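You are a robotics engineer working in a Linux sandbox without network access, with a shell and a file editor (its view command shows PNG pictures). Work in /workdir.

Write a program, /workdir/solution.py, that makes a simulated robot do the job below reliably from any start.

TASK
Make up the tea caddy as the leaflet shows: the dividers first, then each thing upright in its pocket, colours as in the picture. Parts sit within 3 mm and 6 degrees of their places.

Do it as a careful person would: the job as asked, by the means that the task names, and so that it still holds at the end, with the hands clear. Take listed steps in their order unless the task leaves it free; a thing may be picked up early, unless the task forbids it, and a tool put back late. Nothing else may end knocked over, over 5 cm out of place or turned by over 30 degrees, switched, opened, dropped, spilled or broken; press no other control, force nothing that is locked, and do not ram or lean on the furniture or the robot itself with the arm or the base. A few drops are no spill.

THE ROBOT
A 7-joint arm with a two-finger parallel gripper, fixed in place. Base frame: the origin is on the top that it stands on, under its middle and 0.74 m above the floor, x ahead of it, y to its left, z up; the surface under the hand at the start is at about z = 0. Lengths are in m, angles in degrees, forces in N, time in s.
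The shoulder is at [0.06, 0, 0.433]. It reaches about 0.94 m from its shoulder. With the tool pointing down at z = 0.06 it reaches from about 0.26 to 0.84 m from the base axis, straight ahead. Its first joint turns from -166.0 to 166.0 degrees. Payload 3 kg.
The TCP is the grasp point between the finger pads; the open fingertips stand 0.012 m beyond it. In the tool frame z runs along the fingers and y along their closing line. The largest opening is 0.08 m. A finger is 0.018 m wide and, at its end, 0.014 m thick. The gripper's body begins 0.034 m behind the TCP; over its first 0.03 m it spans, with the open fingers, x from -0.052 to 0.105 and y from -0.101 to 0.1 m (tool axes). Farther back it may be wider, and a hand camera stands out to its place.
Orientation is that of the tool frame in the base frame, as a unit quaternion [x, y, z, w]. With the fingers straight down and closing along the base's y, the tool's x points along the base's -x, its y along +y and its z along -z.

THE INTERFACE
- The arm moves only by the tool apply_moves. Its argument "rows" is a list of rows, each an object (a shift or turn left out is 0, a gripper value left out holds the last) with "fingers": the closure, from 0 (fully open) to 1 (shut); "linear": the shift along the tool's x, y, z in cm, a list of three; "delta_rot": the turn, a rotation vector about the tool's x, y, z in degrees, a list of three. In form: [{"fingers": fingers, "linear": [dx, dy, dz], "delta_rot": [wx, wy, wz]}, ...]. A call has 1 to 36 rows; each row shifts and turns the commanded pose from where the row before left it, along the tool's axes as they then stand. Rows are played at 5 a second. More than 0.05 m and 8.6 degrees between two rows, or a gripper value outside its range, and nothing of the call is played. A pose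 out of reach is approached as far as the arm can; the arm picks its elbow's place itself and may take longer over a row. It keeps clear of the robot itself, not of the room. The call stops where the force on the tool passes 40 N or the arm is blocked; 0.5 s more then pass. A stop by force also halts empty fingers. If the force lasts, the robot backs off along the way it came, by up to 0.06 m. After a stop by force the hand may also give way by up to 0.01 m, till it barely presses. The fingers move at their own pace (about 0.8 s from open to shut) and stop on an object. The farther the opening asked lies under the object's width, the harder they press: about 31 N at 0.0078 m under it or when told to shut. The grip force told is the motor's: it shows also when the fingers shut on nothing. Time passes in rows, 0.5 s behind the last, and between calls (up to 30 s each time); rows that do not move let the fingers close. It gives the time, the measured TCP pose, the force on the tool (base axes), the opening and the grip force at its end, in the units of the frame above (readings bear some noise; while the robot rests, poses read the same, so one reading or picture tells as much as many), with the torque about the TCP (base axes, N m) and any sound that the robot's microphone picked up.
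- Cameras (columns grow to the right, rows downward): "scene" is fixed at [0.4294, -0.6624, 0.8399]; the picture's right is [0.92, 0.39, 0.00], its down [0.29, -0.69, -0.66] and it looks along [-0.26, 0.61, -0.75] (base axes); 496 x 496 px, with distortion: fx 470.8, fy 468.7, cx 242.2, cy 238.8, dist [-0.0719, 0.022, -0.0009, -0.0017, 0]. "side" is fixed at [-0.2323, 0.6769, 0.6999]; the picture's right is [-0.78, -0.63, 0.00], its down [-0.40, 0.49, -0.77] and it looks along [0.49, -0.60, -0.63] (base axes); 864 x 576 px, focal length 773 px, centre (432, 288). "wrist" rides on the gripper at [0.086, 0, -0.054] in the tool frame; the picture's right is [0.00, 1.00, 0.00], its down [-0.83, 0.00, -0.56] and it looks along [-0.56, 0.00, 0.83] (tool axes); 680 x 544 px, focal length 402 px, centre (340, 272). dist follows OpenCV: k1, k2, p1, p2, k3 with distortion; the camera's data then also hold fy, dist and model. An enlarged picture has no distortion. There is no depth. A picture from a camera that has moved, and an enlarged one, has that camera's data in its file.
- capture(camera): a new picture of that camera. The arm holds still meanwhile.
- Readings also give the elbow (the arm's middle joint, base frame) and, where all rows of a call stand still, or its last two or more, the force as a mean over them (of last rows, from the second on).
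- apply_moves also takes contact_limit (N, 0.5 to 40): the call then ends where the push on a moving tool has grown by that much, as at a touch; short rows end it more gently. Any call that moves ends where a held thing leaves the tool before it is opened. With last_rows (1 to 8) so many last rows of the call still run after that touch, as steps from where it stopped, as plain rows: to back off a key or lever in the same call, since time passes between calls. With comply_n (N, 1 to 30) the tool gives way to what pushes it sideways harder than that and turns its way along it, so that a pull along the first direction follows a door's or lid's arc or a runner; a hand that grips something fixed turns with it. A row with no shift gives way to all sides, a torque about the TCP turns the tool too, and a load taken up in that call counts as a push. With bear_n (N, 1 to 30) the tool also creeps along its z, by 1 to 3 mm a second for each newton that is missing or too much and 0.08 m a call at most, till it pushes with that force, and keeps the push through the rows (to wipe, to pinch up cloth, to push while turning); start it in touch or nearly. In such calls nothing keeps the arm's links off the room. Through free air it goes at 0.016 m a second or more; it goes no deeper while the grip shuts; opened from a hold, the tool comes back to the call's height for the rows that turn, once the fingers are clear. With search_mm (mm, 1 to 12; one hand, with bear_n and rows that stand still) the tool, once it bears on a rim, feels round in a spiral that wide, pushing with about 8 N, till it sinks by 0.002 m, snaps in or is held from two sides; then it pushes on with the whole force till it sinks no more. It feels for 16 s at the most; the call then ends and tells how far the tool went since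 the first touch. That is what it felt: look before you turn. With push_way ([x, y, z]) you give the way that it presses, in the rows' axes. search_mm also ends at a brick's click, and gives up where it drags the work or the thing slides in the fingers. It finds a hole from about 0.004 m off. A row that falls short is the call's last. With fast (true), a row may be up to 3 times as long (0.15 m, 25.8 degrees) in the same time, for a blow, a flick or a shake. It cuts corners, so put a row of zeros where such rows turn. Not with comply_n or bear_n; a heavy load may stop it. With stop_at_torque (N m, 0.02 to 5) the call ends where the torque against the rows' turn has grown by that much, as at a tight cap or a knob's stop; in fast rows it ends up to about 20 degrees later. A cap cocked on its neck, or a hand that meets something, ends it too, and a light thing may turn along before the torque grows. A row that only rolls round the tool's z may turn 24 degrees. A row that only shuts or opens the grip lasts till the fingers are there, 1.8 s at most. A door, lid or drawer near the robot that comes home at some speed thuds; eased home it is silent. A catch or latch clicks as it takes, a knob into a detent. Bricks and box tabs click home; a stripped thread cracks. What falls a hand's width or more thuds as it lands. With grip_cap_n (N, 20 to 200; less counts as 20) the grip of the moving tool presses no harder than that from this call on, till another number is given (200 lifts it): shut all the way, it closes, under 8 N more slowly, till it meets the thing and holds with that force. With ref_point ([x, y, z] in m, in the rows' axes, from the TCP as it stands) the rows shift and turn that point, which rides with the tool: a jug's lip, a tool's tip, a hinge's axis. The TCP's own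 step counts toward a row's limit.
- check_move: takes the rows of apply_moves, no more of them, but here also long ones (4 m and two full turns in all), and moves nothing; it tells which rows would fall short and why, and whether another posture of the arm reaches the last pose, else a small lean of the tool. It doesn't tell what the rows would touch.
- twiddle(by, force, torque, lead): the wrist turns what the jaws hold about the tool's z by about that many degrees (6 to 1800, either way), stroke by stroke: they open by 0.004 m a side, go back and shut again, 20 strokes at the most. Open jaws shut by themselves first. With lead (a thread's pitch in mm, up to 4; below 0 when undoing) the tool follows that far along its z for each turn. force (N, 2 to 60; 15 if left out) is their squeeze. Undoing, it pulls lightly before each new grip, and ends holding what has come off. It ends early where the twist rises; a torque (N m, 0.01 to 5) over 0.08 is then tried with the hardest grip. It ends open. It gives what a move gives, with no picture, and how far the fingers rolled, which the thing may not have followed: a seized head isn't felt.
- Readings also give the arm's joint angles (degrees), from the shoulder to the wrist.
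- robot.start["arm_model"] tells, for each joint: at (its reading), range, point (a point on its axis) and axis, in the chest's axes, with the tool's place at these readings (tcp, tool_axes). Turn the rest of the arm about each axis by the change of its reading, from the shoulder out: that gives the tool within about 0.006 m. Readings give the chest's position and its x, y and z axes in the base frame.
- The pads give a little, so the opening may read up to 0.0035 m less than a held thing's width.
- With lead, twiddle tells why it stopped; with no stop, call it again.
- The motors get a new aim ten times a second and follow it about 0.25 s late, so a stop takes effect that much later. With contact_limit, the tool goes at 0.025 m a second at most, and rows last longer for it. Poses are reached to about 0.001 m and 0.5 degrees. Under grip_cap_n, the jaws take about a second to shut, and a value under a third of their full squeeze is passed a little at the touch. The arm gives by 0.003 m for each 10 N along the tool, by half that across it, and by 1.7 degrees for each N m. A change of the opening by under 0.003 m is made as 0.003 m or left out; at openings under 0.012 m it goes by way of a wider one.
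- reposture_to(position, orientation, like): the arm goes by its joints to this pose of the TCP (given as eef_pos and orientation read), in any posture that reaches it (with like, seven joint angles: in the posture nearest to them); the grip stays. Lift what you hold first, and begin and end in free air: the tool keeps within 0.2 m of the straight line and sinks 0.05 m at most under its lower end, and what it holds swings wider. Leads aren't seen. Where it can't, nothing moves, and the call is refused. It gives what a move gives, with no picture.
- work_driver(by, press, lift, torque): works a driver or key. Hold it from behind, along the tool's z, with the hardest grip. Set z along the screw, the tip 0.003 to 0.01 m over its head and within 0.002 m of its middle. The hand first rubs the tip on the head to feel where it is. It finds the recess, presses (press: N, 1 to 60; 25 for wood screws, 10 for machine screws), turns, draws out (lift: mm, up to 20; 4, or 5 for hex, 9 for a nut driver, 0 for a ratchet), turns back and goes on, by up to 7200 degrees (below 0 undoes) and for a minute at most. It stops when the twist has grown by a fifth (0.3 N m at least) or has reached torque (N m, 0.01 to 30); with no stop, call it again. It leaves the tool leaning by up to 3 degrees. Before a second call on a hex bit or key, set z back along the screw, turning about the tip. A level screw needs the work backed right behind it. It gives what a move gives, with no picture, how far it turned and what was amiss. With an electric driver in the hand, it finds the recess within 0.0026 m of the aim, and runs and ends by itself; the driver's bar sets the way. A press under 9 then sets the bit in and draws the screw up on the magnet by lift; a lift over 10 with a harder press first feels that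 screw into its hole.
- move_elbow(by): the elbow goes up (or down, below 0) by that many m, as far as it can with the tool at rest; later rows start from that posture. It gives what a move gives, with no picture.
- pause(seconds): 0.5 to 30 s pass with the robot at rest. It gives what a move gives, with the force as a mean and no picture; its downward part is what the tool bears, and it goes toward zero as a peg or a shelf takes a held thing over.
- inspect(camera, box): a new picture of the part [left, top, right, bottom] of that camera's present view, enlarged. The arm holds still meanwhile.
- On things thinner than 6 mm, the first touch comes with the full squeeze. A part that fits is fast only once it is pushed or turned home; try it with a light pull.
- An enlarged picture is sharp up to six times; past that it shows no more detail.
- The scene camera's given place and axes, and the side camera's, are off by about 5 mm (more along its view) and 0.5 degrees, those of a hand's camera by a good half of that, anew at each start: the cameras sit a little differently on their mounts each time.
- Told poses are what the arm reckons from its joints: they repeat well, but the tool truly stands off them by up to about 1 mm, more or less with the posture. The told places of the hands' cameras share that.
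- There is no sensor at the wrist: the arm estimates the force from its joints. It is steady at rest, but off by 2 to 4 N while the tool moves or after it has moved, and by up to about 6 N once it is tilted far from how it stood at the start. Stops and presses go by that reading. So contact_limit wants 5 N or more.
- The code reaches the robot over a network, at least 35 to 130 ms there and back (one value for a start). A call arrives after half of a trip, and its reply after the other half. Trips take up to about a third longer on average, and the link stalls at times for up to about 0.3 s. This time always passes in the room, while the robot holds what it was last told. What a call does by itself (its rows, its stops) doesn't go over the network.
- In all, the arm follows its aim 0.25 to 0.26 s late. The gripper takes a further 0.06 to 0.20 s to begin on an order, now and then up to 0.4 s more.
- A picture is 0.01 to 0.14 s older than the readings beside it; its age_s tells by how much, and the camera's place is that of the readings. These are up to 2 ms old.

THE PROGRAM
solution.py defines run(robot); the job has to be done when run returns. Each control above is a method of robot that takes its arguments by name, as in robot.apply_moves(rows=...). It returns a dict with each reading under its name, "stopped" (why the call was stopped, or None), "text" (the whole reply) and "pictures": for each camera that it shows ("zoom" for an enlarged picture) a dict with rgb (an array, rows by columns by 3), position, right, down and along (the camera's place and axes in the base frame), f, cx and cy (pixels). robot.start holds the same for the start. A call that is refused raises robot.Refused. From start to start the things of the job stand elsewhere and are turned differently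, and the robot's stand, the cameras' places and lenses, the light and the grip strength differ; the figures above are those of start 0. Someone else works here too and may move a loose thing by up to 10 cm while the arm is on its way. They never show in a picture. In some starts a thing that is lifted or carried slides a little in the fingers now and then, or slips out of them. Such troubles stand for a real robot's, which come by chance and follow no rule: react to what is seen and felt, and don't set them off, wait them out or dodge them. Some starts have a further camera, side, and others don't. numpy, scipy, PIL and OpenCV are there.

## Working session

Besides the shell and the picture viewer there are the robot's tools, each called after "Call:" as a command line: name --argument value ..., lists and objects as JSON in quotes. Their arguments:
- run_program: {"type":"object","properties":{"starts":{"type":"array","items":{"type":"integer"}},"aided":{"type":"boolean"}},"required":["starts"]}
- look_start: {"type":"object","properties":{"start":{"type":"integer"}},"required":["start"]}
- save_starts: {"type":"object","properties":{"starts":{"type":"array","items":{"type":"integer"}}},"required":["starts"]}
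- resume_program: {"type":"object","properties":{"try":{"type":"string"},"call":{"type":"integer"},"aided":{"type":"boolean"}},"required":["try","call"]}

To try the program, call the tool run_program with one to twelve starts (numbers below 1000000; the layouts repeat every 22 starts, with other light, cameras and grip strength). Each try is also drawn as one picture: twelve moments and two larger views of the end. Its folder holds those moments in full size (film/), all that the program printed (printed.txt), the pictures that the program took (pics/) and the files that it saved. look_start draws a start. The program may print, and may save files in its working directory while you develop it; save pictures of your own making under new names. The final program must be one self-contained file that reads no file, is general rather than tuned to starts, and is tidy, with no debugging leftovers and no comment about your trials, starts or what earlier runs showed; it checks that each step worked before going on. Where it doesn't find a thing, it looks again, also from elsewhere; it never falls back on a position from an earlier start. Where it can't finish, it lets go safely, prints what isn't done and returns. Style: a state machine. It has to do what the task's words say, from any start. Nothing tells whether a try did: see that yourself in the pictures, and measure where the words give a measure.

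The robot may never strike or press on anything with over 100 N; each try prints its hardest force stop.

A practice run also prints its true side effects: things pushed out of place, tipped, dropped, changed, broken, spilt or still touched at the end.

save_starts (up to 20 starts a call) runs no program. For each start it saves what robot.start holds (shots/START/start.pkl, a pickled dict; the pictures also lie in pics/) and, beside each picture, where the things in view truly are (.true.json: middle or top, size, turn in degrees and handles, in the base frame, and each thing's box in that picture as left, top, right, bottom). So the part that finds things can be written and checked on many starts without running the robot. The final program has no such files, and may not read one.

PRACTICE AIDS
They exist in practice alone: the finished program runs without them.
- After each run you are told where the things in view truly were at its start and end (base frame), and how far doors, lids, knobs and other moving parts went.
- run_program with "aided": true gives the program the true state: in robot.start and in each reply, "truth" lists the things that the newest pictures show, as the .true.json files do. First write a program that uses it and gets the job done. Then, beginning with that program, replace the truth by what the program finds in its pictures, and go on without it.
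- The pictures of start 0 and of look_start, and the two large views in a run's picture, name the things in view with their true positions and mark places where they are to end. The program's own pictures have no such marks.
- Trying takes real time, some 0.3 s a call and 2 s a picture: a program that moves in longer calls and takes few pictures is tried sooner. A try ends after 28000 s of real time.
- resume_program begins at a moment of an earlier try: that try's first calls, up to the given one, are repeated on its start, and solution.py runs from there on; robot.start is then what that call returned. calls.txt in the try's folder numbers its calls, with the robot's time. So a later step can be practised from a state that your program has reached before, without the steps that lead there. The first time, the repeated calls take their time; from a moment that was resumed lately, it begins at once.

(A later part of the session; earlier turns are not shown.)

```bash
cd /workdir; cat src/80_job.py
```

```text
# ------------------------------------------------------------ the machine

UNSEEN, FAINTLY_SEEN, SEEN, WELL_SEEN, CLEARLY_BETTER = 0.22, 0.33, 0.42, 0.55, 0.1
JUST_GRASPED = (0.8, 0.7, 0.5, 0.4, 0.15, 0.5)
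HELD_STEADY = (0.2, 0.3, 0.15, 0.3, 0.1, 0.3)
HELD_PIVOTED = (0.2, 0.5, 0.4, 0.5, 3.0, 0.5)
HELD_SLID = (1.0, 0.7, 3.5, 1.2, 3.0, 1.2)
HELD_SANK = (1.0, 0.7, 3.5, 1.2, 0.6, 1.2)
PIVOTS = (-36, -24, -12, 12, 24, 36)
ASKEW = 7
MOST_SETBACKS = 8
MOST_STEPS = 500
SURVEY_HEIGHT = 0.42
MOST_MISSES = 4
MOST_OPENINGS = 25
HOVER, PRESS, SPOT_DEPTH = 4 * MM, 2.2 * MM, 8 * MM
CIRCLES = MM * np.array([1.2, 1.8, 2.4, 3.0])


class State(Enum):
    SURVEY = auto()
    FIND = auto()
    CHOOSE = auto()
    APPROACH = auto()
    GRASP = auto()
    SLIDE = auto()
    CARRY = auto()
    ALIGN = auto()
    INSERT = auto()
    STAND_UP = auto()
    RELEASE = auto()
    INSPECT = auto()
    RETIRE = auto()
    DONE = auto()


@dataclass
class Transfer:
    """A part on its way to its place, or to a spot on the table."""
    part: Thing
    grip: Grip
    station: Station
    spot: np.ndarray = None
    spin: np.ndarray = None
    grasped: np.ndarray = None
    in_hand: np.ndarray = None
    misses: int = 0

    @property
    def target(self):
        return self.part.holder.pose @ self.part.place if self.spot is None else self.spot

    @property
    def depth(self):
        return self.part.depth if self.spot is None else SPOT_DEPTH

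    def tool_at(self, height):
        """The tool pose that holds the part so high over its target."""
        return shifted(self.target @ self.spin @ inverse(self.in_hand), height * Z)

    def foot_heights(self, tool):
        """How high over its target the corners of the part's foot are at a tool pose."""
        return moved(tool @ self.in_hand, self.part.shape.corners)[:, 2] - self.target[2, 3]

    def slide_since(self, in_hand):
        corners = self.part.shape.corners
        return np.linalg.norm(moved(self.in_hand, corners) - moved(in_hand, corners), axis=1).max()


def overviews(reach=0.44, height=0.62, azimuths=(-63, -21, 21, 63), yaw=0):
    return [looking_down(turn(2, azimuth) @ (reach, 0, height), azimuth + yaw, CAMERA_LEAN) for azimuth in azimuths]


def close_views(point, height, yaws):
    """Tool poses that look down on a point, with the camera turned in different ways."""
    azimuth = azimuth_of(point)
    camera = turn(2, azimuth) @ (max(np.hypot(*point[:2]), 0.34), 0, height)
    return [looking_down(camera, azimuth + yaw, 25 if yaw else CAMERA_LEAN) for yaw in yaws]


def raised_views(tool):
    """Tool poses over this one at which a held part stays upright."""
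    spot = tool[:3, 3] + max(0.36 / np.hypot(*tool[:2, 3]) - 1, 0) * tool[:3, 3] * (1, 1, 0)
    return [frame(spot + rise * Z, turn(2, yaw) @ tool[:3, :3]) for rise in (0.12, 0.24) for yaw in (0, 60, -60)]


def side_views(thing):
    """Tool poses that look aslant at the long sides of a thing, or at its ends if it lies on its side."""
    middle = moved(thing.pose, thing.shape.size * Z / 2) * (1, 1, 0)
    way = azimuth_of(thing.pose[:3, 2 if abs(thing.pose[2, 2]) < 0.5 else 1])
    return [looking_down(middle + turn(2, yaw) @ (-back, 0, height), yaw, lean)
            for back, height, lean in ((0.15, 0.24, 5), (0.09, 0.3, 22), (0.2, 0.32, 8)) for yaw in (way, way - 180)]


def corner_error(shape, pose, wanted):
    """How far sideways the foot of a thing is from where it should be, at worst."""
    corners = shape.corners * bool(shape.period)
    return np.linalg.norm((moved(pose, corners) - moved(wanted, corners))[:, :2], axis=1).max()


class Job:
    """The state machine: each state is a method that acts, checks the outcome and names the next state."""

    def __init__(self, robot):
        self.arm, self.table = Arm(robot), Table()
        self.transfer = None
        self.slid = False

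    def run(self):
        state = State.SURVEY
        for _ in range(MOST_STEPS):
            state = getattr(self, state.name.lower())()
            if state is State.DONE:
                return
        self.retire()

    # Looking

    @property
    def holding(self):
        return self.transfer is not None and self.transfer.in_hand is not None

    def swing(self, station):
        if not self.holding:
            return self.arm.swing(station, self.table.tall())
        shape = self.transfer.part.shape
        load = moved(self.transfer.in_hand, surface_points(shape.solids, 0.03))
        return self.arm.swing(station, self.table.tall(), load, 22 if shape is POT else 40)

    def views_from(self, poses):
        """Yields a view from each of the poses that the arm can get to."""
        for pose in poses:
            tall = self.table.tall()
            postures, costs = good_postures([pose], tall)
            clear = least_gap(tall + ROBOT, moved(pose, HAND_OUTLINE)).min() > 0.03
            if clear and len(costs) and self.swing(Station(pose, pose, postures, costs)):
                yield self.look()

    def look(self, spreads=HELD_STEADY, free=True):
        """A new view; a held part is measured in it."""
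        view = self.arm.look(free)
        if self.holding:
            self.measure_held(view, spreads)
        return view

    def measure_held(self, view, spreads):
        """Finds how the part lies in the fingers: about as before, or else slid or swung between the pads."""
        transfer, part = self.transfer, self.transfer.part

        def sight(pivot, spreads):
            guess = view.tool @ PADS @ frame(rotation=turn(1, pivot)) @ inverse(PADS) @ transfer.grasped
            return fit(view, self.table.model(part), guess, doubt_in_hand(view.tool, guess, spreads))

        steady, slid = sight(0, spreads), sight(0, HELD_SANK if part.shape is LONG_DIVIDER else HELD_SLID)
        likely = spreads is HELD_PIVOTED or slid.pose[2, 3] < steady.pose[2, 3] + 0.5 * MM
        seen = slid if slid.support > steady.support + CLEARLY_BETTER * (1 if likely else 2.5) else steady
        if seen.support < WELL_SEEN:
            swung = max((sight(pivot, HELD_SLID) for pivot in PIVOTS), key=lambda sighting: sighting.support)
            seen = swung if swung.support > max(WELL_SEEN, seen.support + 2 * CLEARLY_BETTER) else seen
        part.pose, transfer.in_hand = seen.pose, inverse(view.tool) @ seen.pose
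        if seen is not steady or spreads is not HELD_STEADY:
            transfer.grasped = transfer.in_hand
        view.load = part.solids

    def locate(self, thing, view, tilt):
        """A sighting of a resting thing, about where it is taken to be."""
        if tilt_of(thing.pose) > ASKEW:
            guess, priors = thing.pose, (doubt(0.8, 0.8, 1.5, 1), doubt(4, 3, 7, 4))
        else:
            guess = flat(*thing.pose[:3, 3], yaw_of(thing.pose))
            priors = doubt(0.8, 0.5, tilt, 0.4), doubt(4, 1 + tilt, tilt, 2.5)
        seen, pushed = (self.table.sight(thing, view, prior, guess) for prior in priors)
        return pushed if pushed.support > max(SEEN, seen.support + CLEARLY_BETTER) else seen

    def track(self, thing, view, tilt=0.12):
        """Updates the pose of a resting thing from a view; False if it is not about where it was."""
        seen = self.locate(thing, view, tilt)
        shown = seen.support > (FAINTLY_SEEN if thing is self.table.caddy or thing.setbacks > 1 else SEEN)
        if shown:
            thing.pose = seen.pose
        return shown

    def learn_facing(self, thing):
        for view in self.views_from(side_views(thing)):
            if not self.track(thing, view):
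                thing.setbacks += 1
                return thing.lose()
            self.table.note_facing(thing, [view])
            if thing.facing_known:
                return

    def survey(self):
        """Finds the caddy, calibrates the camera on it and finds the rest."""
        arm, table, caddy = self.arm, self.table, self.table.caddy
        arm.rise_to(SURVEY_HEIGHT)
        views = list(self.views_from(overviews()))
        further = self.views_from(overviews(0.36, 0.55, (40, 0, -40, -90, 90), 60))
        for thing in (caddy, table.leaflet):
            while not table.discover(thing, views, SURE_CREDIT, drift=5):
                views.append(next(further, None))
                if views[-1] is None:
                    return State.RETIRE
        views += self.views_from(close_views(caddy.pose[:3, 3], 0.36, (90, 0, -90)))
        arm.mount = table.refine([caddy], views, arm.mount, 4)
        if table.discover(table.tub, views, FAIR_CREDIT):
            table.tub.pose[2, 3] = 0
        found = [caddy] + [part for part in table.by_size if table.discover(part, views, SURE_CREDIT)]
        arm.mount = table.refine(found, views, arm.mount, 1.5)
        for thing in found:
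            if not thing.facing_known:
                table.note_facing(thing, views)
        return State.CHOOSE

    def missing(self):
        return [thing for thing in [self.table.caddy] + self.table.by_size
                if thing.pose is None and not thing.seated and thing.setbacks <= MOST_SETBACKS]

    def search(self, thing, view, views):
        """Looks for a thing in the newest of the views; how it rests is settled by adding two from its sides."""
        if self.table.discover(thing, [view], SURE_CREDIT, views) and len(thing.stances) > 1:
            views += islice(self.views_from(side_views(thing)), 2)
            thing.pose = None
            self.table.discover(thing, views[-5:], SURE_CREDIT, views[:-5])

    def find(self):
        """Looks for the missing things, first around where they were last seen and then all over the table."""
        table, missing, views = self.table, self.missing(), []
        if self.holding:
            missing, poses = [table.caddy], raised_views(self.transfer.station.above)
        else:
            poses = [pose for thing in missing[:2] if thing.last_seen is not None
                     for pose in close_views(thing.last_seen, 0.42, (0, 70, -70))]
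            poses += overviews(0.58, 0.5, (70, 35, -35, -70)) + overviews(0.36, 0.5, (-95, -60, -25, 25, 60, 95), 50)
        self.arm.rise_to(0.16)
        for view in self.views_from(poses):
            views.append(view)
            for thing in missing:
                if thing.pose is None and not table.recognise(thing, view):
                    self.search(thing, view, views)
            if all(thing.pose is not None for thing in missing):
                break
        for thing in missing:
            if thing.pose is None and not table.discover(thing, views, LEAST_CREDIT):
                thing.setbacks += 1 if self.holding else MOST_SETBACKS // 2
            elif not thing.facing_known:
                table.note_facing(thing, views)
        if not self.holding:
            return State.CHOOSE
        return State.CARRY if table.caddy.pose is not None and table.caddy.facing_known else self.put_aside("no caddy")

    # Planning

    def choose(self):
        """Picks the next part in the leaflet's order that the hand can take to its place."""
        table, self.transfer = self.table, None
        if self.missing():
            return State.FIND
        if table.caddy.pose is None:
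            return State.RETIRE
        if not self.slid:
            self.slid, self.transfer = True, self.plan_slide()
        for step in table.steps:
            waiting = [part for part in step if not part.seated and part.pose is not None
                       and part.setbacks < MOST_SETBACKS and (part.holder is table.caddy or part.holder.seated)]
            for part in [table.caddy] + waiting:
                if not part.facing_known and self.transfer is None:
                    self.learn_facing(part)
                    if part.pose is None:
                        return State.FIND
            for plan in (self.plan, self.plan_detour):
                for part in waiting:
                    self.transfer = self.transfer or plan(part)
            if self.transfer:
                return State.APPROACH
            if step[0].shape in DIVIDERS and not all(part.seated for part in step):
                break
        return State.INSPECT

    def plan(self, part, spot=None, grips=None):
        """Plans to take a part to a spot or else to its place; a fallen one goes to a spot first."""
        table = self.table
        if part.fallen and spot is None:
            transfers = filter(None, (self.plan(part, spot) for spot in table.spots_for(part)[:8]))
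            return min(transfers, key=lambda transfer: transfer.station.costs.min(), default=None)
        target = part.holder.pose @ part.place if spot is None else spot
        found = best_transfer(part.shape, grips or part.grips_for(target), part.pose, target,
                              table.site(part), table.site(part, target), self.arm.joints)
        return found and Transfer(part, *found, spot)

    def plan_if(self, part, mover, pose):
        """Whether a part could be taken to its place if a thing stood elsewhere."""
        actual, mover.pose = mover.pose, pose
        possible = self.plan(part) is not None
        mover.pose = actual
        return possible

    def plan_detour(self, part):
        """Plans to set a part, or a neighbour that is in its way, down on a free spot."""
        def away(other):
            return distance(other.pose, part.pose)[0]

        loose = [other for other in self.table.parts if not other.seated and other.pose is not None
                 and other.shape not in DIVIDERS and away(other) < 0.15]
        for mover in sorted(loose, key=away):
            if mover is not part and not self.plan_if(part, mover, None):
                continue
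            for spot in self.table.spots_for(mover, mover.fallen)[:18 if mover.fallen else 6]:
                transfer = self.plan(mover, spot)
                if transfer and self.plan_if(part, mover, spot):
                    return transfer
        return None

    def plan_slide(self):
        """Plans to slide the caddy a little outward if it stands too near the robot to work in."""
        caddy = self.table.caddy
        room = STAND.gap(moved(caddy.pose, CADDY.edges["point"]) * (1, 1, 0) + STAND.pose[2, 3] * Z).min()
        if room > 0.05:
            return None
        side = np.sign(caddy.pose[:3, 1] @ caddy.pose[:3, 3])
        return self.plan(caddy, shifted(caddy.pose, min(0.04, 0.075 - room) * side * caddy.pose[:3, 1]),
                         [grip for grip in GRIPS[CADDY] if grip.tool[1, 3] * side > 0])

    # Handling

    def setback(self, reason, lost=False):
        """Gives up this try at a part, with the hand open and clear."""
        part, grip = self.transfer.part, self.transfer.grip
        print(f"{part.name}: {reason}")
        part.setbacks += 1
        part.bad_grips.append(grip)
        self.transfer.in_hand = None
        self.arm.set_gap(grip.ready)
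        self.arm.rise_to(self.transfer.station.above[2, 3])
        if lost:
            part.lose()
        return State.CHOOSE

    def approach(self):
        """Brings the open hand down to just over the part, watching the part on the way."""
        arm, part, grip = self.arm, self.transfer.part, self.transfer.grip
        planned = part.pose
        arm.set_gap(grip.ready)
        if not self.swing(self.transfer.station):
            return self.setback("no way to it")
        if not self.track(part, self.look()):
            return self.setback("not where it was", lost=True)
        if corner_error(part.shape, part.pose, planned) > 5 * MM:
            return State.CHOOSE
        tool = part.pose @ grip.tool
        over = part.shape.heights(part.pose).max() - tool[2, 3] + FINGERTIP + 12 * MM
        if not arm.go(shifted(tool, over * Z), touch=TOUCH):
            return self.setback("the hand was stopped over it")
        if not self.track(part, self.look()):
            return self.setback("not where it was", lost=True)
        return State.GRASP

    def gripping(self):
        gap, grip = self.arm.gap, self.transfer.grip
        return abs(gap - grip.held) < min(2.5 * MM, abs(gap - grip.asked))

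    def grasp(self):
        arm, transfer = self.arm, self.transfer
        part, grip = transfer.part, transfer.grip
        tool = part.pose @ grip.tool
        if not (arm.go(tool, 4 * MM, TOUCH) or (part.fallen and distance(arm.pose, tool)[0] < 5 * MM)):
            return self.setback("the fingers were stopped beside it")
        arm.set_gap(grip.asked, grip.squeeze)
        if not self.gripping():
            return self.setback("the fingers did not close on it", lost=True)
        if part is self.table.caddy:
            return State.SLIDE
        self.table.note_free_spot(part)
        transfer.grasped = transfer.in_hand = inverse(arm.look().tool) @ part.pose
        self.look(JUST_GRASPED)
        if not (arm.rise_to(transfer.station.above[2, 3]) and self.gripping()):
            return self.setback("it did not come up", lost=True)
        self.look()
        return State.CARRY

    def slide(self):
        arm, caddy, grip = self.arm, self.table.caddy, self.transfer.grip
        arm.go(self.transfer.spot @ grip.tool, 4 * MM, 4 * TOUCH)
        caddy.pose = arm.pose @ inverse(grip.tool)
        caddy.pose = flat(*caddy.pose[:2, 3], 0, yaw_of(caddy.pose))
        arm.set_gap(grip.loose)
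        arm.rise_to(self.transfer.station.above[2, 3])
        if not self.track(caddy, self.look()):
            caddy.lose()
        return State.CHOOSE

    def dropped(self):
        self.transfer.part.pose = self.arm.pose @ self.transfer.in_hand
        return self.setback("it slipped out of the fingers", lost=True)

    def carry(self):
        """Takes the part to over its target."""
        arm, transfer = self.arm, self.transfer
        site, choices = self.table.site(transfer.part, transfer.target), []
        for spin in turns_of(transfer.part.shape, transfer.grip):
            station = site.station(transfer.target @ spin @ inverse(transfer.in_hand), transfer.grip.loose)
            if station:
                choices.append((station.nearest(arm.joints, 1)[1][0], spin, station))
        for _, transfer.spin, transfer.station in sorted(choices, key=lambda choice: choice[0])[:4]:
            arrived = self.swing(transfer.station)
            if not self.gripping():
                return self.dropped()
            if arrived:
                return State.STAND_UP if transfer.grip.endings else State.ALIGN
        return self.put_aside("no way to its place")

    def put_aside(self, reason):
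        """Sends the held part to a free spot instead, to be gripped anew."""
        transfer, part = self.transfer, self.transfer.part
        print(f"{part.name}: {reason}")
        part.setbacks += 1
        part.bad_grips.append(transfer.grip)
        spots = self.table.spots_for(part, lying=tilt_of(transfer.target) > FALLEN)
        if not spots or part.setbacks > MOST_SETBACKS + 3:
            return State.RETIRE
        transfer.spot, transfer.misses = spots[part.setbacks % len(spots)], 0
        self.arm.rise_to(transfer.station.above[2, 3])
        return State.CARRY

    def measure(self):
        """Measures the held part and the caddy in one picture; False if the caddy is needed and gone."""
        view = self.look()
        return self.transfer.spot is not None or self.track(self.table.caddy, view)

    def sidestep(self):
        """The small shift that gives the part most room on its way down past its neighbours."""
        transfer = self.transfer
        foot = moved(transfer.target, surface_points(transfer.part.shape.solids[:1], 0.008) * (1, 1, 0))
        shifts = lattice([0, -2.5, 2.5], [0, -2.5, 2.5], [0]) * MM
        points = foot + shifts[:, None] + (transfer.depth + 2 * HOVER) * Z
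        room = least_gap(self.table.solids(transfer.part), points).min(1)
        return shifts[np.argmax(np.minimum(room, 3 * MM) - 0.1 * np.abs(shifts).sum(1))]

    def align(self):
        """Lowers the part to just over its pocket, correcting its way by the pictures."""
        arm, transfer = self.arm, self.transfer
        expected = transfer.target
        if not self.measure() and transfer.misses < MOST_MISSES // 2:
            transfer.misses += 1
            self.table.caddy.lose()
            return State.FIND
        if distance(expected, transfer.target)[0] > 8 * MM:
            return State.CARRY
        aside, hover = self.sidestep(), transfer.depth + HOVER
        for height in (transfer.foot_heights(arm.pose).min() - HOVER, hover, hover):
            free = arm.go(shifted(transfer.tool_at(max(height, hover)), aside), touch=TOUCH)
            if not self.gripping():
                return self.dropped()
            if not free:
                return self.missed()
            if height == hover:
                reached = transfer.tool_at(hover)
                self.measure()
                wanted = transfer.tool_at(hover)
                if corner_error(transfer.part.shape, reached @ transfer.in_hand, wanted @ transfer.in_hand) < MM:
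                    break
        return State.INSERT

    def missed(self):
        """Lifts the part off what it has caught on, to try again."""
        transfer, holder, caddy = self.transfer, self.transfer.part.holder, self.table.caddy
        self.arm.rise_to(transfer.station.above[2, 3])
        if not self.gripping():
            return self.dropped()
        self.look(HELD_PIVOTED)
        if transfer.spot is None and holder is not caddy:
            for view in self.views_from(raised_views(transfer.station.above)[-1:]):
                if self.track(caddy, view):
                    self.track(holder, view)
        transfer.misses += 1
        return State.CARRY if transfer.misses < MOST_MISSES else self.put_aside("it does not go in")

    def give(self, free):
        """How far over its aim the arm holds each corner of the part."""
        return self.transfer.foot_heights(self.arm.look(free).tool) - self.transfer.foot_heights(self.arm.aim)

    def ease_to(self, height, slack):
        """Presses the part lightly down to a height; while something holds it up, it circles, wider and deeper.

        The slack is the arm's give while the part hangs free.  False if the part stays caught or shifts in
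        the fingers; a divider may tip, since the floor levels it again.
        """
        def caught():
            return give.max() > MM or min(np.ptp(give), np.ptp(give - slack)) > 0.5 * MM

        arm, transfer = self.arm, self.transfer
        arm.go(transfer.tool_at(height), 2 * MM)
        give, before = self.give(free=False), transfer.in_hand
        if not caught():
            return True
        for radius in CIRCLES:
            arm.circle(transfer.tool_at(height - radius + CIRCLES[0]), radius)
            give = self.give(free=False)
            if not caught():
                break
        if transfer.part.shape not in DIVIDERS:
            self.look(HELD_PIVOTED, free=False)
        return give.max() < 1.3 * MM and transfer.slide_since(before) < 3 * MM

    def insert(self):
        """Feels the part into its pocket and lowers it until it stands on the floor."""
        arm, transfer = self.arm, self.transfer
        if not arm.go(transfer.tool_at(transfer.depth + HOVER / 2), touch=2 * TOUCH):
            return self.missed()
        slack, height = self.give(free=True), transfer.depth
        for _ in range(3):
            if not self.ease_to(height - PRESS, slack):
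                break
            arm.go(transfer.tool_at(-PRESS), 2 * MM, TOUCH)
            height = transfer.foot_heights(arm.pose).mean()
            if height < min(4 * MM, transfer.depth / 2) and self.gripping():
                self.centre_holder(height)
                return State.RELEASE
        return self.missed()

    def centre_holder(self, height):
        """Uses the inserted part to draw its holder back, if that has been pushed aside in its own pocket."""
        holder = self.transfer.part.holder
        if self.transfer.spot is None and holder.seated and not holder.in_place(holder.pose, 1.5 * MM):
            holder.seat = holder.place
            self.arm.go(self.transfer.tool_at(height))

    def let_go(self):
        """Opens the fingers, again and again if they stick to the part; whether they have come free."""
        for _ in range(MOST_OPENINGS):
            self.arm.set_gap(self.transfer.grip.loose)
            if not self.gripping():
                return True
        return False

    def release(self):
        """Lets go, draws the hand back and checks that the part has stayed in its place."""
        arm, transfer, part = self.arm, self.transfer, self.transfer.part
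        if not self.let_go():
            arm.set_gap(transfer.grip.asked, transfer.grip.squeeze)
            return self.missed()
        transfer.in_hand = None
        arm.rise_to(transfer.station.above[2, 3])
        part.pose = transfer.target @ transfer.spin
        views = chain([self.look()], self.views_from(close_views(part.pose[:3, 3], 0.3, (0, 70, -70))))
        view = next((view for view in views if self.track(part, view, tilt=1.5)), None)
        if view is None:
            return self.setback("not where it was put", lost=True)
        if transfer.spot is None:
            self.track(self.table.caddy, view)
            if not part.settle():
                return self.setback("not in its place")
        return State.CHOOSE

    def stand_up(self):
        """Sets a fallen part down, tipped as its grip has it, and lets go; it is then looked for anew."""
        arm, transfer, part = self.arm, self.transfer, self.transfer.part
        self.look(HELD_PIVOTED)
        clearance = part.shape.heights(part.pose).min() - part.shape.heights(transfer.spot).min()
        drop = min(clearance, arm.aim[2, 3] - transfer.station.pose[2, 3] + 3 * MM)
        arm.go(shifted(arm.aim, -drop * Z), touch=TOUCH)
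        arm.set_gap(transfer.grip.loose)
        arm.go(arm.aim @ frame(-0.03 * Z), 0.01)
        part.pose = transfer.spot
        return self.setback("set down, to be gripped anew", lost=True)

    # Finishing

    def inspect(self):
        """Looks over the caddy from several sides; a part that no view confirms in its place is taken up again."""
        table, caddy = self.table, self.table.caddy
        doubtful = {part: [] for part in table.parts if part.seated and not table.model(part).riders}
        self.arm.rise_to(0.16)
        for view in self.views_from(close_views(caddy.pose[:3, 3], 0.33, (0, 70, -70))):
            for part in list(doubtful) if self.track(caddy, view) else ():
                seen = table.sight(part, view, doubt(0.8, 0.5, 1.0, 0.4))
                if seen.support > SEEN and part.in_place(seen.pose, 3 * MM):
                    del doubtful[part]
                elif seen.length > 0.06:
                    doubtful[part].append(self.locate(part, view, 1.0))
        state = State.RETIRE
        for part, sightings in doubtful.items():
            seen = max(sightings, key=lambda sighting: sighting.support, default=None)
            if seen and (seen.support < UNSEEN or not part.in_place(seen.pose, 3 * MM)):
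                print(f"{part.name}: it has left its place")
                part.lose()
                part.pose = seen.pose if seen.support > SEEN else None
                part.setbacks, state = part.setbacks + 2, State.CHOOSE
        return state

    def retire(self):
        """Lets go of anything that is held, lifts the hand clear and reports."""
        if self.holding:
            lowest = self.transfer.part.shape.heights(self.arm.pose @ self.transfer.in_hand).min()
            self.arm.go(shifted(self.arm.pose, -lowest * Z), 5 * MM, TOUCH)
            self.arm.set_gap(self.transfer.grip.loose)
        self.arm.rise_to(0.2)
        undone = [part.name for part in self.table.parts if not part.seated]
        print("Not in place: " + ", ".join(undone) if undone else "The tea caddy is made up.")
        return State.DONE


def run(robot):
    Job(robot).run()
```

```bash
cd /workdir; cat src/50_plan.py; grep -n "purple\|FIND" runs/041_start406/printed.txt | cut -c1-200 | head -60
```

```text
# ---------------------------------------------------------------- planning

TABLE = Solid(flat(0, 0, TRAY - 0.5), (3, 3, 0.5))
ROBOT = [STAND, MAST] + TRUNK
TALLEST_PART = 0.074
ROUTE_MARGIN = 0.018
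CARRY_HEIGHT = 0.095
LIGHT_SQUEEZE, FULL_SQUEEZE = 20, 200
JOINT_WEIGHT = np.array([0.6, 0.8, 0.6, 0.6, 0.7, 0.7, 0.25])


@dataclass(eq=False)
class Grip:
    """A tool pose in a part's frame, with the openings and the greatest squeeze that go with it.

    The grip of a fallen part names the poses, in the frame of its target, in which it may be let go.
    """
    tool: np.ndarray
    ready: float
    asked: float
    held: float
    loose: float
    squeeze: float
    cost: float
    endings: list = None


def grips(spots, yaws, leans, held, ready, loose, asked=0.0, squeeze=FULL_SQUEEZE, cost=0.0):
    """Grips at spots of a part; places and openings in mm."""
    openings = np.array([ready, asked, held, loose]) * MM
    return [Grip(pointing_down(np.array(spot) * MM, yaw, lean), *openings, squeeze, cost + 4 * max(lean, -1.5 * lean))
            for spot in spots for yaw in yaws for lean in leans]


def righting_grips(shape, yaws, *openings, **options):
    """Grips that turn a part by a quarter, from its side onto its foot or from its top onto its side.

    It is let go on an edge, from which it rocks onto that face.
    """
    found = []
    for grip, yaw, lean, (start, share) in product(grips([(0, 0, 0)], [0], [0], *openings, **options), yaws,
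                                                   RIGHTING_LEANS, ((0, 0.65), (90, 0.3))):
        side, depth = np.sign(lean), shape.size[int(yaw % 180 == 90)]
        tilt = start + np.degrees(np.arctan2(depth, shape.size[2])) / 2
        tool = pointing_down(share * shape.size * Z, yaw, lean + side * start) @ inverse(PADS)
        tipped = shape.rested(turn(1, -side * tilt) @ turn(2, -yaw))
        found.append(replace(grip, tool=tool, endings=[flat(0, 0, 0, spin) @ tipped for spin in range(0, 360, 30)]))
    return found


def shifting_grips(shape, pose):
    """Shallow grips from above that carry a fallen part as it lies."""
    middle, found = moved(pose, shape.size * Z / 2), []
    level = middle[2] + 8 * MM if not shape.period else shape.heights(pose).max() + 3 * MM
    for axis, width in enumerate(HELD_WIDTHS[shape]):
        yaw = azimuth_of(pose[:3, axis])
        if abs(pose[2, axis]) < 0.75:
            found += grips([np.r_[middle[:2], level] / MM], (yaw - 90, yaw + 90), LEANS[:4], width,
                           width + 16, width + 16, width - 2.3 if shape is CARTON else 0, LIGHT_SQUEEZE)
    return [replace(grip, tool=inverse(pose) @ grip.tool, endings=[frame()]) for grip in found]


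ALL_ROUND, LENGTHWISE, CROSSWISE = range(0, 360, 15), (90, -90), (0, 180)
LEANS = (0, 12, -12, 24, -22, 34)
RIGHTING_LEANS = (84, 78, 72, 66, -42, -48, -54)
GRIPS = {
    LONG_DIVIDER: grips([(0, 0, 22)], CROSSWISE, LEANS, 4.2, 26, 18),
    SHORT_DIVIDER: grips([(-9, 0, 22)], CROSSWISE, LEANS, 4.2, 26, 18),
    BLOCK: grips([(0, 0, 36)], LENGTHWISE, LEANS[:3], 38.2, 56, 52)
    + grips([(0, 0, 37)], CROSSWISE, LEANS[:3], 47, 64, 56, cost=60),
    POD: grips([(0, 0, 32.2)], ALL_ROUND, LEANS + (45,), 32, 48, 42, squeeze=LIGHT_SQUEEZE)
    + grips([(0, 0, 36.7)], ALL_ROUND, LEANS, 32, 44, 42, squeeze=LIGHT_SQUEEZE, cost=100),
    CARTON: grips([(0, 0, 58)], CROSSWISE, LEANS, 47, 64, 56, asked=45)
    + grips([(0, 0, 65)], LENGTHWISE, LEANS, 30, 44, 38, asked=28, cost=120),
    POT: grips([(0, 0, 43)], LENGTHWISE, LEANS[:3], 73.6, 56, 62, asked=80)
    + grips([(52, 0, 43), (-52, 0, 43)], LENGTHWISE, LEANS[:3], 3.9, 20, 14, cost=200),
    LID: grips([(0, 0, 27)], ALL_ROUND, LEANS[:4], 17, 36, 28)
    + grips([(0, 0, 33)], ALL_ROUND, LEANS[:4], 17, 36, 28, cost=300),
    CUP: grips([(0, 0, 60)], ALL_ROUND, LEANS, 55.5, 74, 64)
    + grips([(0, 0, 65)], ALL_ROUND, LEANS, 55.5, 70, 64, cost=40)
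    + [grip for yaw in ALL_ROUND for side in (-1, 1)
       for grip in grips([turn(2, yaw) @ (0, side * 26.7, 62)], [yaw], LEANS[:4], 3, 20, 12, cost=200)],
    CADDY: grips([(0, 64, 32), (0, -64, 32)], CROSSWISE, LEANS, 8.8, 30, 24),
}
HELD_WIDTHS = {POD: (30, 30), CARTON: (30, 47, 63), CUP: (55, 55)}
RIGHTING_GRIPS = {
    POD: righting_grips(POD, range(0, 360, 30), 30, 46, 46, squeeze=LIGHT_SQUEEZE),
    CARTON: righting_grips(CARTON, CROSSWISE, 47, 64, 64, asked=45)
    + righting_grips(CARTON, LENGTHWISE, 30, 46, 46, asked=28),
    CUP: righting_grips(CUP, range(0, 360, 30), 55.5, 74, 74),
}


def joint_distance(a, b):
    return np.linalg.norm((a - b) * JOINT_WEIGHT, axis=-1)


def turns_of(shape, grip):
    """The poses, in the frame of its target, in which a part may be let go from a grip."""
    return grip.endings or [flat(0, 0, 0, yaw) for yaw in (range(0, 360, shape.period) if shape.period else ALL_ROUND)]


@cache
def finger_points(opening):
    return surface_points(finger_solids(opening), 4.5 * MM)


def hand_cost(pose, opening, obstacles, own):
    """What it costs to bring the hand straight down to a pose; infinite where it would touch something."""
    near = [solid for solid in obstacles + ROBOT if solid.gap(pose[:3, 3]) < 0.22]
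    fingers = least_gap(near + [TABLE], moved(pose, finger_points(opening))).min()
    body = moved(pose, HAND_BODY)
    body = least_gap(near + own + [TABLE], np.vstack([body, body + 0.04 * Z])).min()
    if fingers < 1.5 * MM or body < 4.5 * MM:
        return np.inf
    return 25 * max(7 - fingers / MM, 0) + 6 * max(20 - body / MM, 0)


@dataclass(eq=False)
class Station:
    """A tool pose with the pose above it, and the postures up there that can go down to it."""
    pose: np.ndarray
    above: np.ndarray
    postures: np.ndarray
    costs: np.ndarray

    def nearest(self, joints, count):
        """The best postures to go to from these joint angles, and what each costs."""
        costs = self.costs + joint_distance(self.postures, joints)
        order = np.argsort(costs)[:count]
        return self.postures[order], costs[order]


class Site:
    """The surroundings of one place where the hand is to work."""

    def __init__(self, obstacles, own, tall, foot):
        self.obstacles, self.own, self.tall = obstacles, own, tall
        self.rise = max(CARRY_HEIGHT - foot, 0.06)
        self.known = {}

    def station(self, pose, opening):
        key = (opening, *pose.round(4).flat)
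            self.known[key] = self.work_out(pose, opening)

    def work_out(self, pose, opening):
        cost = hand_cost(pose, opening, self.obstacles, self.own)
        if np.isinf(cost):
            return None
        above = shifted(pose, self.rise * Z)
        postures, costs = good_postures([above, pose], self.tall)
        return Station(pose, above, postures, costs + cost) if len(costs) else None


def best_transfer(shape, options, start, target, pick, put, joints):
    """The grip, station and postures that take a part from its start pose to its target most easily."""
    best = (np.inf, None)
    for grip in sorted(options, key=lambda option: option.cost):
        if grip.cost + 60 > best[0]:
            break
        first = pick.station(start @ grip.tool, grip.ready)
        if first is None:
            continue
        costs = grip.cost + first.costs + 0.2 * joint_distance(first.postures, joints)
        if costs.min() > best[0]:
            continue
        seconds = (put.station(target @ spin @ grip.tool, grip.loose) for spin in turns_of(shape, grip))
        for second in filter(None, seconds):
            totals = costs + (joint_distance(first.postures[:, None], second.postures) + second.costs).min(1)
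            if totals.min() < best[0]:
                best = (totals.min(), (grip, replace(first, costs=totals)))
    return best[1]


def route(start, goal, tall, load, most_tilt, attempt=0):
    """Postures to pass between two postures, such that the hand and its load stay clear; None if there are none."""
    points = np.vstack([HAND_OUTLINE, load])
    ends = Postures([start, goal])
    upright = ends.rotation[0].T @ Z
    least_up = min(np.cos(np.radians(most_tilt)), (ends.rotation[1] @ upright)[2] - 0.1)
    shares = np.linspace(0, 1, 14)

    def room(joints):
        arm = Postures(joints.reshape(-1, 7))
        world = arm.on_tool(points)
        gaps = np.minimum(least_gap(tall + ROBOT, world), world[..., 2] - TALLEST_PART).min(1)
        gaps = np.minimum(gaps, arm.link_gap(tall) + 0.008)
        return np.where((arm.rotation @ upright)[:, 2] > least_up, gaps, -1).reshape(joints.shape[:-1])

    def clear(first, last):
        gaps = room(np.atleast_2d(first)[:, None] + shares[:, None] * np.atleast_2d(last - first)[:, None])
        near_ends = np.minimum(gaps[:, :1] + 0.05 * shares, gaps[:, -1:] + 0.05 * (1 - shares)) - 2 * MM
        return (gaps >= np.minimum(ROUTE_MARGIN, near_ends)).all(1)

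    if attempt < 2 and clear(start, goal)[0]:
        return []
    random, leaving, arriving = np.random.default_rng(attempt), np.empty((0, 7)), np.empty((0, 7))
    for scatter in (6, 12, 20, 30):
        vias = start + random.uniform(0, 1, (120, 1)) * (goal - start)
        vias = vias + scatter * (random.normal(size=vias.shape) - (0, 0.5, 0, 0.3, 0, 0, 0))
        vias = vias[(Postures(vias).slack() > 3) & (room(vias) > ROUTE_MARGIN + 4 * MM)]
        vias = vias[np.argsort(joint_distance(start, vias) + joint_distance(vias, goal))][:50]
        if not len(vias):
            continue
        out, back = clear(start, vias), clear(vias, goal)
        if (out & back).any():
            return [vias[out & back][0]]
        leaving, arriving = np.vstack([leaving, vias[out][:3]]), np.vstack([arriving, vias[back][:3]])
    for via in leaving if len(arriving) else ():
        onward = arriving[clear(via, arriving)]
        if len(onward):
            return [via, onward[0]]
    return None


def looking_down(camera, yaw, lean):
    """The tool pose that has the camera at a place."""
    pose = pointing_down((0, 0, 0), yaw, lean)
    return shifted(pose, np.asarray(camera) - pose[:3, :3] @ CAMERA_AT)


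10:   purple pod [ 189.34 -153.58    2.25] 0.0 
166:   plan purple pod grip [ 0.   0.  36.7] yaw 300 lean 34 cost 679 
167:APPROACH purple pod #224 t=367 cpu=82 
168:   p79 purple pod sup [0.15 0.25] len 76 moved [0. 0. 0. 0.] err [ 10.34 -95.58  -1.75] yaw 0.00 tilt 0.01/0
169:purple pod: not where it was
170:CHOOSE purple pod #230 t=379 cpu=83 
171:FIND  #230 t=379 cpu=83 
344:Not in place: purple pod
345:FINAL BAD purple pod 220.6 mm 0 deg tilt 0; gold pod 2.9 mm 0 deg tilt 0 worst 220.6
```

```bash
cd /workdir; cat src/60_parts.py
```

```text
# ------------------------------------------------------------------ things

BACK_ROW, FRONT_ROW = 34.75, -27.25
SURE_CREDIT, LEAST_CREDIT, FAIR_CREDIT = 0.5, 0.25, 0.15
CLEAR_FACING = 0.5
FALLEN = 55


@dataclass(eq=False)
class Thing:
    """Something on the table.  A part has a place in the frame of its holder, so deep under the holder's rim."""
    name: str
    shape: Shape
    colour: Colour
    holder: "Thing" = None
    place: np.ndarray = None
    depth: float = 0.0
    loose_pose: np.ndarray = None
    seat: np.ndarray = None
    last_seen: np.ndarray = None
    rack: np.ndarray = None
    facing: float = 0.0
    setbacks: int = 0
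    bad_grips: list = field(default_factory=list)

    @property
    def seated(self):
        return self.seat is not None

    @property
    def pose(self):
        """Where it is, if that is known; a seated part rides with its holder."""
        if not self.seated:
            return self.loose_pose
        return None if self.holder.pose is None else self.holder.pose @ self.seat

    @pose.setter
    def pose(self, pose):
        if self.seated:
            seat = inverse(self.holder.pose) @ pose
            self.seat = flat(*seat[:2, 3], self.place[2, 3], yaw_of(seat))
        else:
            self.loose_pose = pose

    @property
    def solids(self):
        return [] if self.pose is None else placed(self.pose, self.shape.solids)

    @property
    def stances(self):
        """The ways it may rest: only one that has been lost may have fallen over."""
        return self.shape.stances[:1 if self.last_seen is None else None]

    @property
    def fallen(self):
        return tilt_of(self.pose) > FALLEN

    @property
    def facing_known(self):
        """Whether it is clear which way round it stands, or after a fall which end is its top."""
        in_doubt = self.shape.gaps or (len(self.stances) > 1 and (self.fallen or self.shape is not CUP))
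        return self.seated or not in_doubt or self.facing >= CLEAR_FACING

    def grips_for(self, target):
        """The grips that may take it to a target; those like one that went wrong, or closing aslant, are dearer."""
        def failures(grip):
            return sum(shift < 6 * MM and angle < 20 for shift, angle in
                       (distance(grip.tool, bad.tool) for bad in self.bad_grips))

        def slant(grip):
            return abs(self.pose[2] @ grip.tool[:, 1])

        def rights(grip):
            return (slant(grip) < 0.17 and tilt_of(self.pose @ grip.tool) > 125
                    and tilt_of(grip.endings[0]) < tilt_of(self.pose) - 45)

        if tilt_of(target) > FALLEN:
            options = shifting_grips(self.shape, self.pose)
        else:
            options = filter(rights, RIGHTING_GRIPS[self.shape]) if self.fallen else GRIPS[self.shape]
        return [replace(grip, cost=grip.cost + 400 * failures(grip) + 3000 * max(slant(grip) - 0.05, 0))
                for grip in options]

    def rides_on(self, other):
        return self.seated and (self.holder is other or self.holder.rides_on(other))

    def lose(self):
        self.last_seen = self.last_seen if self.pose is None else self.pose[:3, 3]
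        self.loose_pose, self.seat, self.facing = None, None, 0.0

    def offset(self, pose):
        """How the part's top lies, at a pose, to the nearest of the alike turns of its place."""
        top = frame(self.shape.size * Z)
        offset = inverse(self.holder.pose @ self.place @ top) @ pose @ top
        spin = yaw_of(offset) - (wrapped(yaw_of(offset), self.shape.period) if self.shape.period else 0)
        return offset @ flat(0, 0, 0, -spin)

    def in_place(self, pose, tolerance):
        offset = self.offset(pose)
        return np.hypot(*offset[:2, 3]) < tolerance and abs(offset[2, 3]) < 3 * MM and distance(offset, frame())[1] < 5

    def settle(self):
        """Counts the part as seated if it lies close enough to its place."""
        if self.in_place(self.pose, 2.3 * MM):
            offset = self.offset(self.pose)
            self.seat = self.place @ flat(*offset[:2, 3], 0, yaw_of(offset))
        return self.seated


def leaflet_steps(caddy):
    """The parts, grouped by the leaflet's steps."""
    def part(name, shape, colour, x, y, z=FLOOR, yaw=0.0, holder=caddy):
        return Thing(name, shape, colour, holder, flat(x * MM, y * MM, z * MM, yaw), holder.shape.size[2] - z * MM)

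    block = part("pod block", BLOCK, BROWN, 0, BACK_ROW)
    pot = part("sugar pot", POT, WHITE, 0, FRONT_ROW)
    return [[part("long divider", LONG_DIVIDER, BAMBOO, 0, SLOT_Y)],
            [part("left divider", SHORT_DIVIDER, BAMBOO, -SLOT_X, 0, yaw=90),
             part("right divider", SHORT_DIVIDER, BAMBOO, SLOT_X, 0, yaw=90)],
            [block],
            [part(f"{name} pod", POD, colour, x, 0, HOLE_FLOOR, holder=block) for name, colour, x in
             (("purple", PURPLE, 0), ("gold", GOLD, -HOLE_PITCH), ("teal", TEAL, HOLE_PITCH))],
            [part(f"{name} carton", CARTON, colour, x, BACK_ROW) for name, colour, x in
             (("red", RED, -108.7), ("yellow", YELLOW, -76.8), ("blue", BLUE, 108.7), ("green", GREEN, 76.8))],
            [pot],
            [part("lid", LID, BAMBOO, 0, 0, 40 - LID_PLUG, holder=pot)],
            [part("left cup", CUP, WHITE, -92.75, FRONT_ROW), part("right cup", CUP, WHITE, 92.75, FRONT_ROW)]]


class Table:
    """What is known of the things on the table."""

    def __init__(self):
        self.caddy = Thing("caddy", CADDY, BROWN)
        self.leaflet = Thing("leaflet", LEAFLET, ANY)
        self.tub = Thing("tub", TUB, CLOTH)
        self.steps = leaflet_steps(self.caddy)
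        self.parts = [part for step in self.steps for part in step]
        self.by_size = sorted(self.parts, key=lambda part: -part.shape.size.prod())
        self.things = [self.caddy, self.leaflet, self.tub] + self.parts
        self.free_spots = []

    def solids(self, *left_out):
        return [solid for thing in self.things if thing not in left_out for solid in thing.solids]

    def tall(self):
        """What stands higher than the parts do; until the leaflet is found, it may be anywhere."""
        return self.leaflet.solids or [Solid(flat(1.4, 0, 0.1), (1, 1, 0.17))]

    def site(self, part, target=None):
        """The surroundings of a part, or of a target for it."""
        own, pose = (part.solids, part.pose) if target is None else ([], target)
        return Site(self.solids(part), own, self.tall(), part.shape.heights(pose).min())

    def note_free_spot(self, part):
        """Keeps the spot that a part is lifted from, as one where something can stand."""
        if part.shape in DIVIDERS:
            part.rack = part.pose if part.rack is None else part.rack
        elif tilt_of(part.pose) < 1 and part.pose[2, 3] < 7 * MM:
            self.free_spots.append(part.pose[:3, 3])

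    def spots_for(self, part, lying=False):
        """Poses at which a part may be set down, upright or as it lies; those with the most room come first."""
        if part.shape in DIVIDERS:
            return [] if part.rack is None else [part.rack]
        spots = np.reshape(self.free_spots, (-1, 3))
        room = np.minimum(least_gap(self.solids(part), spots + 0.02 * Z), STAND.gap(spots + 0.07 * Z) - 0.06)
        order = [index for index in np.argsort(-room) if room[index] > np.hypot(*part.shape.size[:2]) / 2 + 0.01]
        if lying:
            stance, yaws = part.shape.rested(part.pose[:3, :3]), range(0, 360, 60)
        else:
            stance, yaws = flat(0, 0, 0, yaw_of(part.pose)), (0, 90) if part.shape.period and not part.fallen else (0,)
        return [flat(*spots[index], yaw) @ stance for index in order for yaw in yaws]

    def model(self, thing):
        """A thing with all that is seated in it."""
        riders = [(self.model(part), part.seat) for part in self.parts if part.seated and part.holder is thing]
        return Model(thing.shape, thing.colour, riders, thing.depth - 6 * MM if thing.seated else -np.inf)

    def around(self, thing, *left_out):
        """The solids of all but a thing and what is seated in it."""
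        return self.solids(thing, *left_out, *[part for part in self.parts if part.rides_on(thing)])

    def sight(self, thing, view, prior, guess=None):
        return fit(view, self.model(thing), thing.pose if guess is None else guess, prior, self.around(thing))

    def facing(self, thing, view):
        """Above 0 if a view shows the thing the way round that it is taken to be, below 0 if flipped."""
        shape, seen = thing.shape, self.sight(thing, view, doubt(1, 1, 1.5 if thing.fallen else 0.2, 0.4))
        if shape.gaps or shape.prints:
            return (facing_by_gaps if shape.gaps else facing_by_prints)(seen, shape, self.solids(thing))
        return 2 * (seen.support - self.sight(thing, view, doubt(1.5, 1.5, 2, 2), seen.pose @ shape.flip).support)

    def note_facing(self, thing, views):
        """Gathers evidence of which way round a thing is, and flips its pose if that is wrong."""
        thing.facing += sum(self.facing(thing, view) for view in views)
        if thing.facing < 0:
            thing.pose, thing.facing = thing.pose @ thing.shape.flip, -thing.facing

    def lookalikes(self, thing):
        """The smaller loose parts of a thing's colour, for which a piece of it may have been taken."""
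        return [part for part in self.parts if part.colour == thing.colour and not part.seated
                and part.pose is not None and part.shape.size.prod() < thing.shape.size.prod()]

    def discover(self, thing, views, least_credit, witnesses=(), drift=2):
        """Looks for a thing in the free space that the views show; one that has been lost may lie askew."""
        lookalikes, size = self.lookalikes(thing), thing.shape.size
        others, tilt = self.around(thing, *lookalikes), 0.2 if thing.last_seen is None or thing is self.caddy else 3
        girth = np.clip(size[:2].min() / 2 - 3 * MM, 4 * MM, 18 * MM)

        def allowed(view, spots):
            reach, feet = np.hypot(*spots.T), np.c_[spots, np.full(len(spots), 8 * MM)]
            shown = ~hidden(view.camera[:3, 3], feet + (size[2] - 4 * MM) * Z, others + [STAND])
            return shown & (reach > 0.12) & (reach < 0.9) & (least_gap(others, feet) > girth)

        found = [entry for stance in thing.stances
                 for entry in detect(views, list(witnesses), self.model(thing), *stance, others, allowed, tilt, drift)]
        best_credit, sightings = max(found, key=lambda entry: entry[0], default=(0, []))
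        if best_credit >= least_credit:
            thing.pose = max(sightings, key=lambda sighting: sighting.support * sighting.length).pose
            for part in lookalikes:
                if least_gap(thing.solids, moved(part.pose, part.shape.size * Z / 2)) < 4 * MM:
                    part.pose, part.facing = None, 0.0
        return best_credit >= least_credit

    def recognise(self, part, view):
        """Whether a lost part shows about in its own place after all."""
        if part.holder is None or not (part.holder.seated or part.holder is self.caddy) or part.holder.pose is None:
            return False
        seen = self.sight(part, view, doubt(2.5, 1.5, 1.5, 2.5), part.holder.pose @ part.place)
        if credit(seen, part.shape, part.colour, self.around(part)) > FAIR_CREDIT:
            part.pose = seen.pose
            part.settle()
        return part.pose is not None

    def refine(self, things, views, mount, spread):
        """Fits the things to all the views at once, and returns the camera's mount that goes with that."""
        for shift in (spread, 1):
            prior = doubt(shift, 2, 0.3, 0.4 * shift)
            groups = [[self.sight(thing, view, prior) for view in views] for thing in things]
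            groups = [[seen for seen in group if seen.support > 0.35 and seen.length > 0.06] for group in groups]
            level = [flat(*thing.pose[:2, 3], 0 if thing is self.caddy else TRAY / 2, yaw_of(thing.pose))
                     for thing in things]
            priors = [doubt(8, 0.7 if thing is self.caddy else 2, 0.15, 2) for thing in things]
            mount, poses = adjust(mount, groups, level, priors)
            for thing, pose in zip(things, poses):
                thing.pose = pose
            for view in views:
                view.mount = mount
        return mount
```

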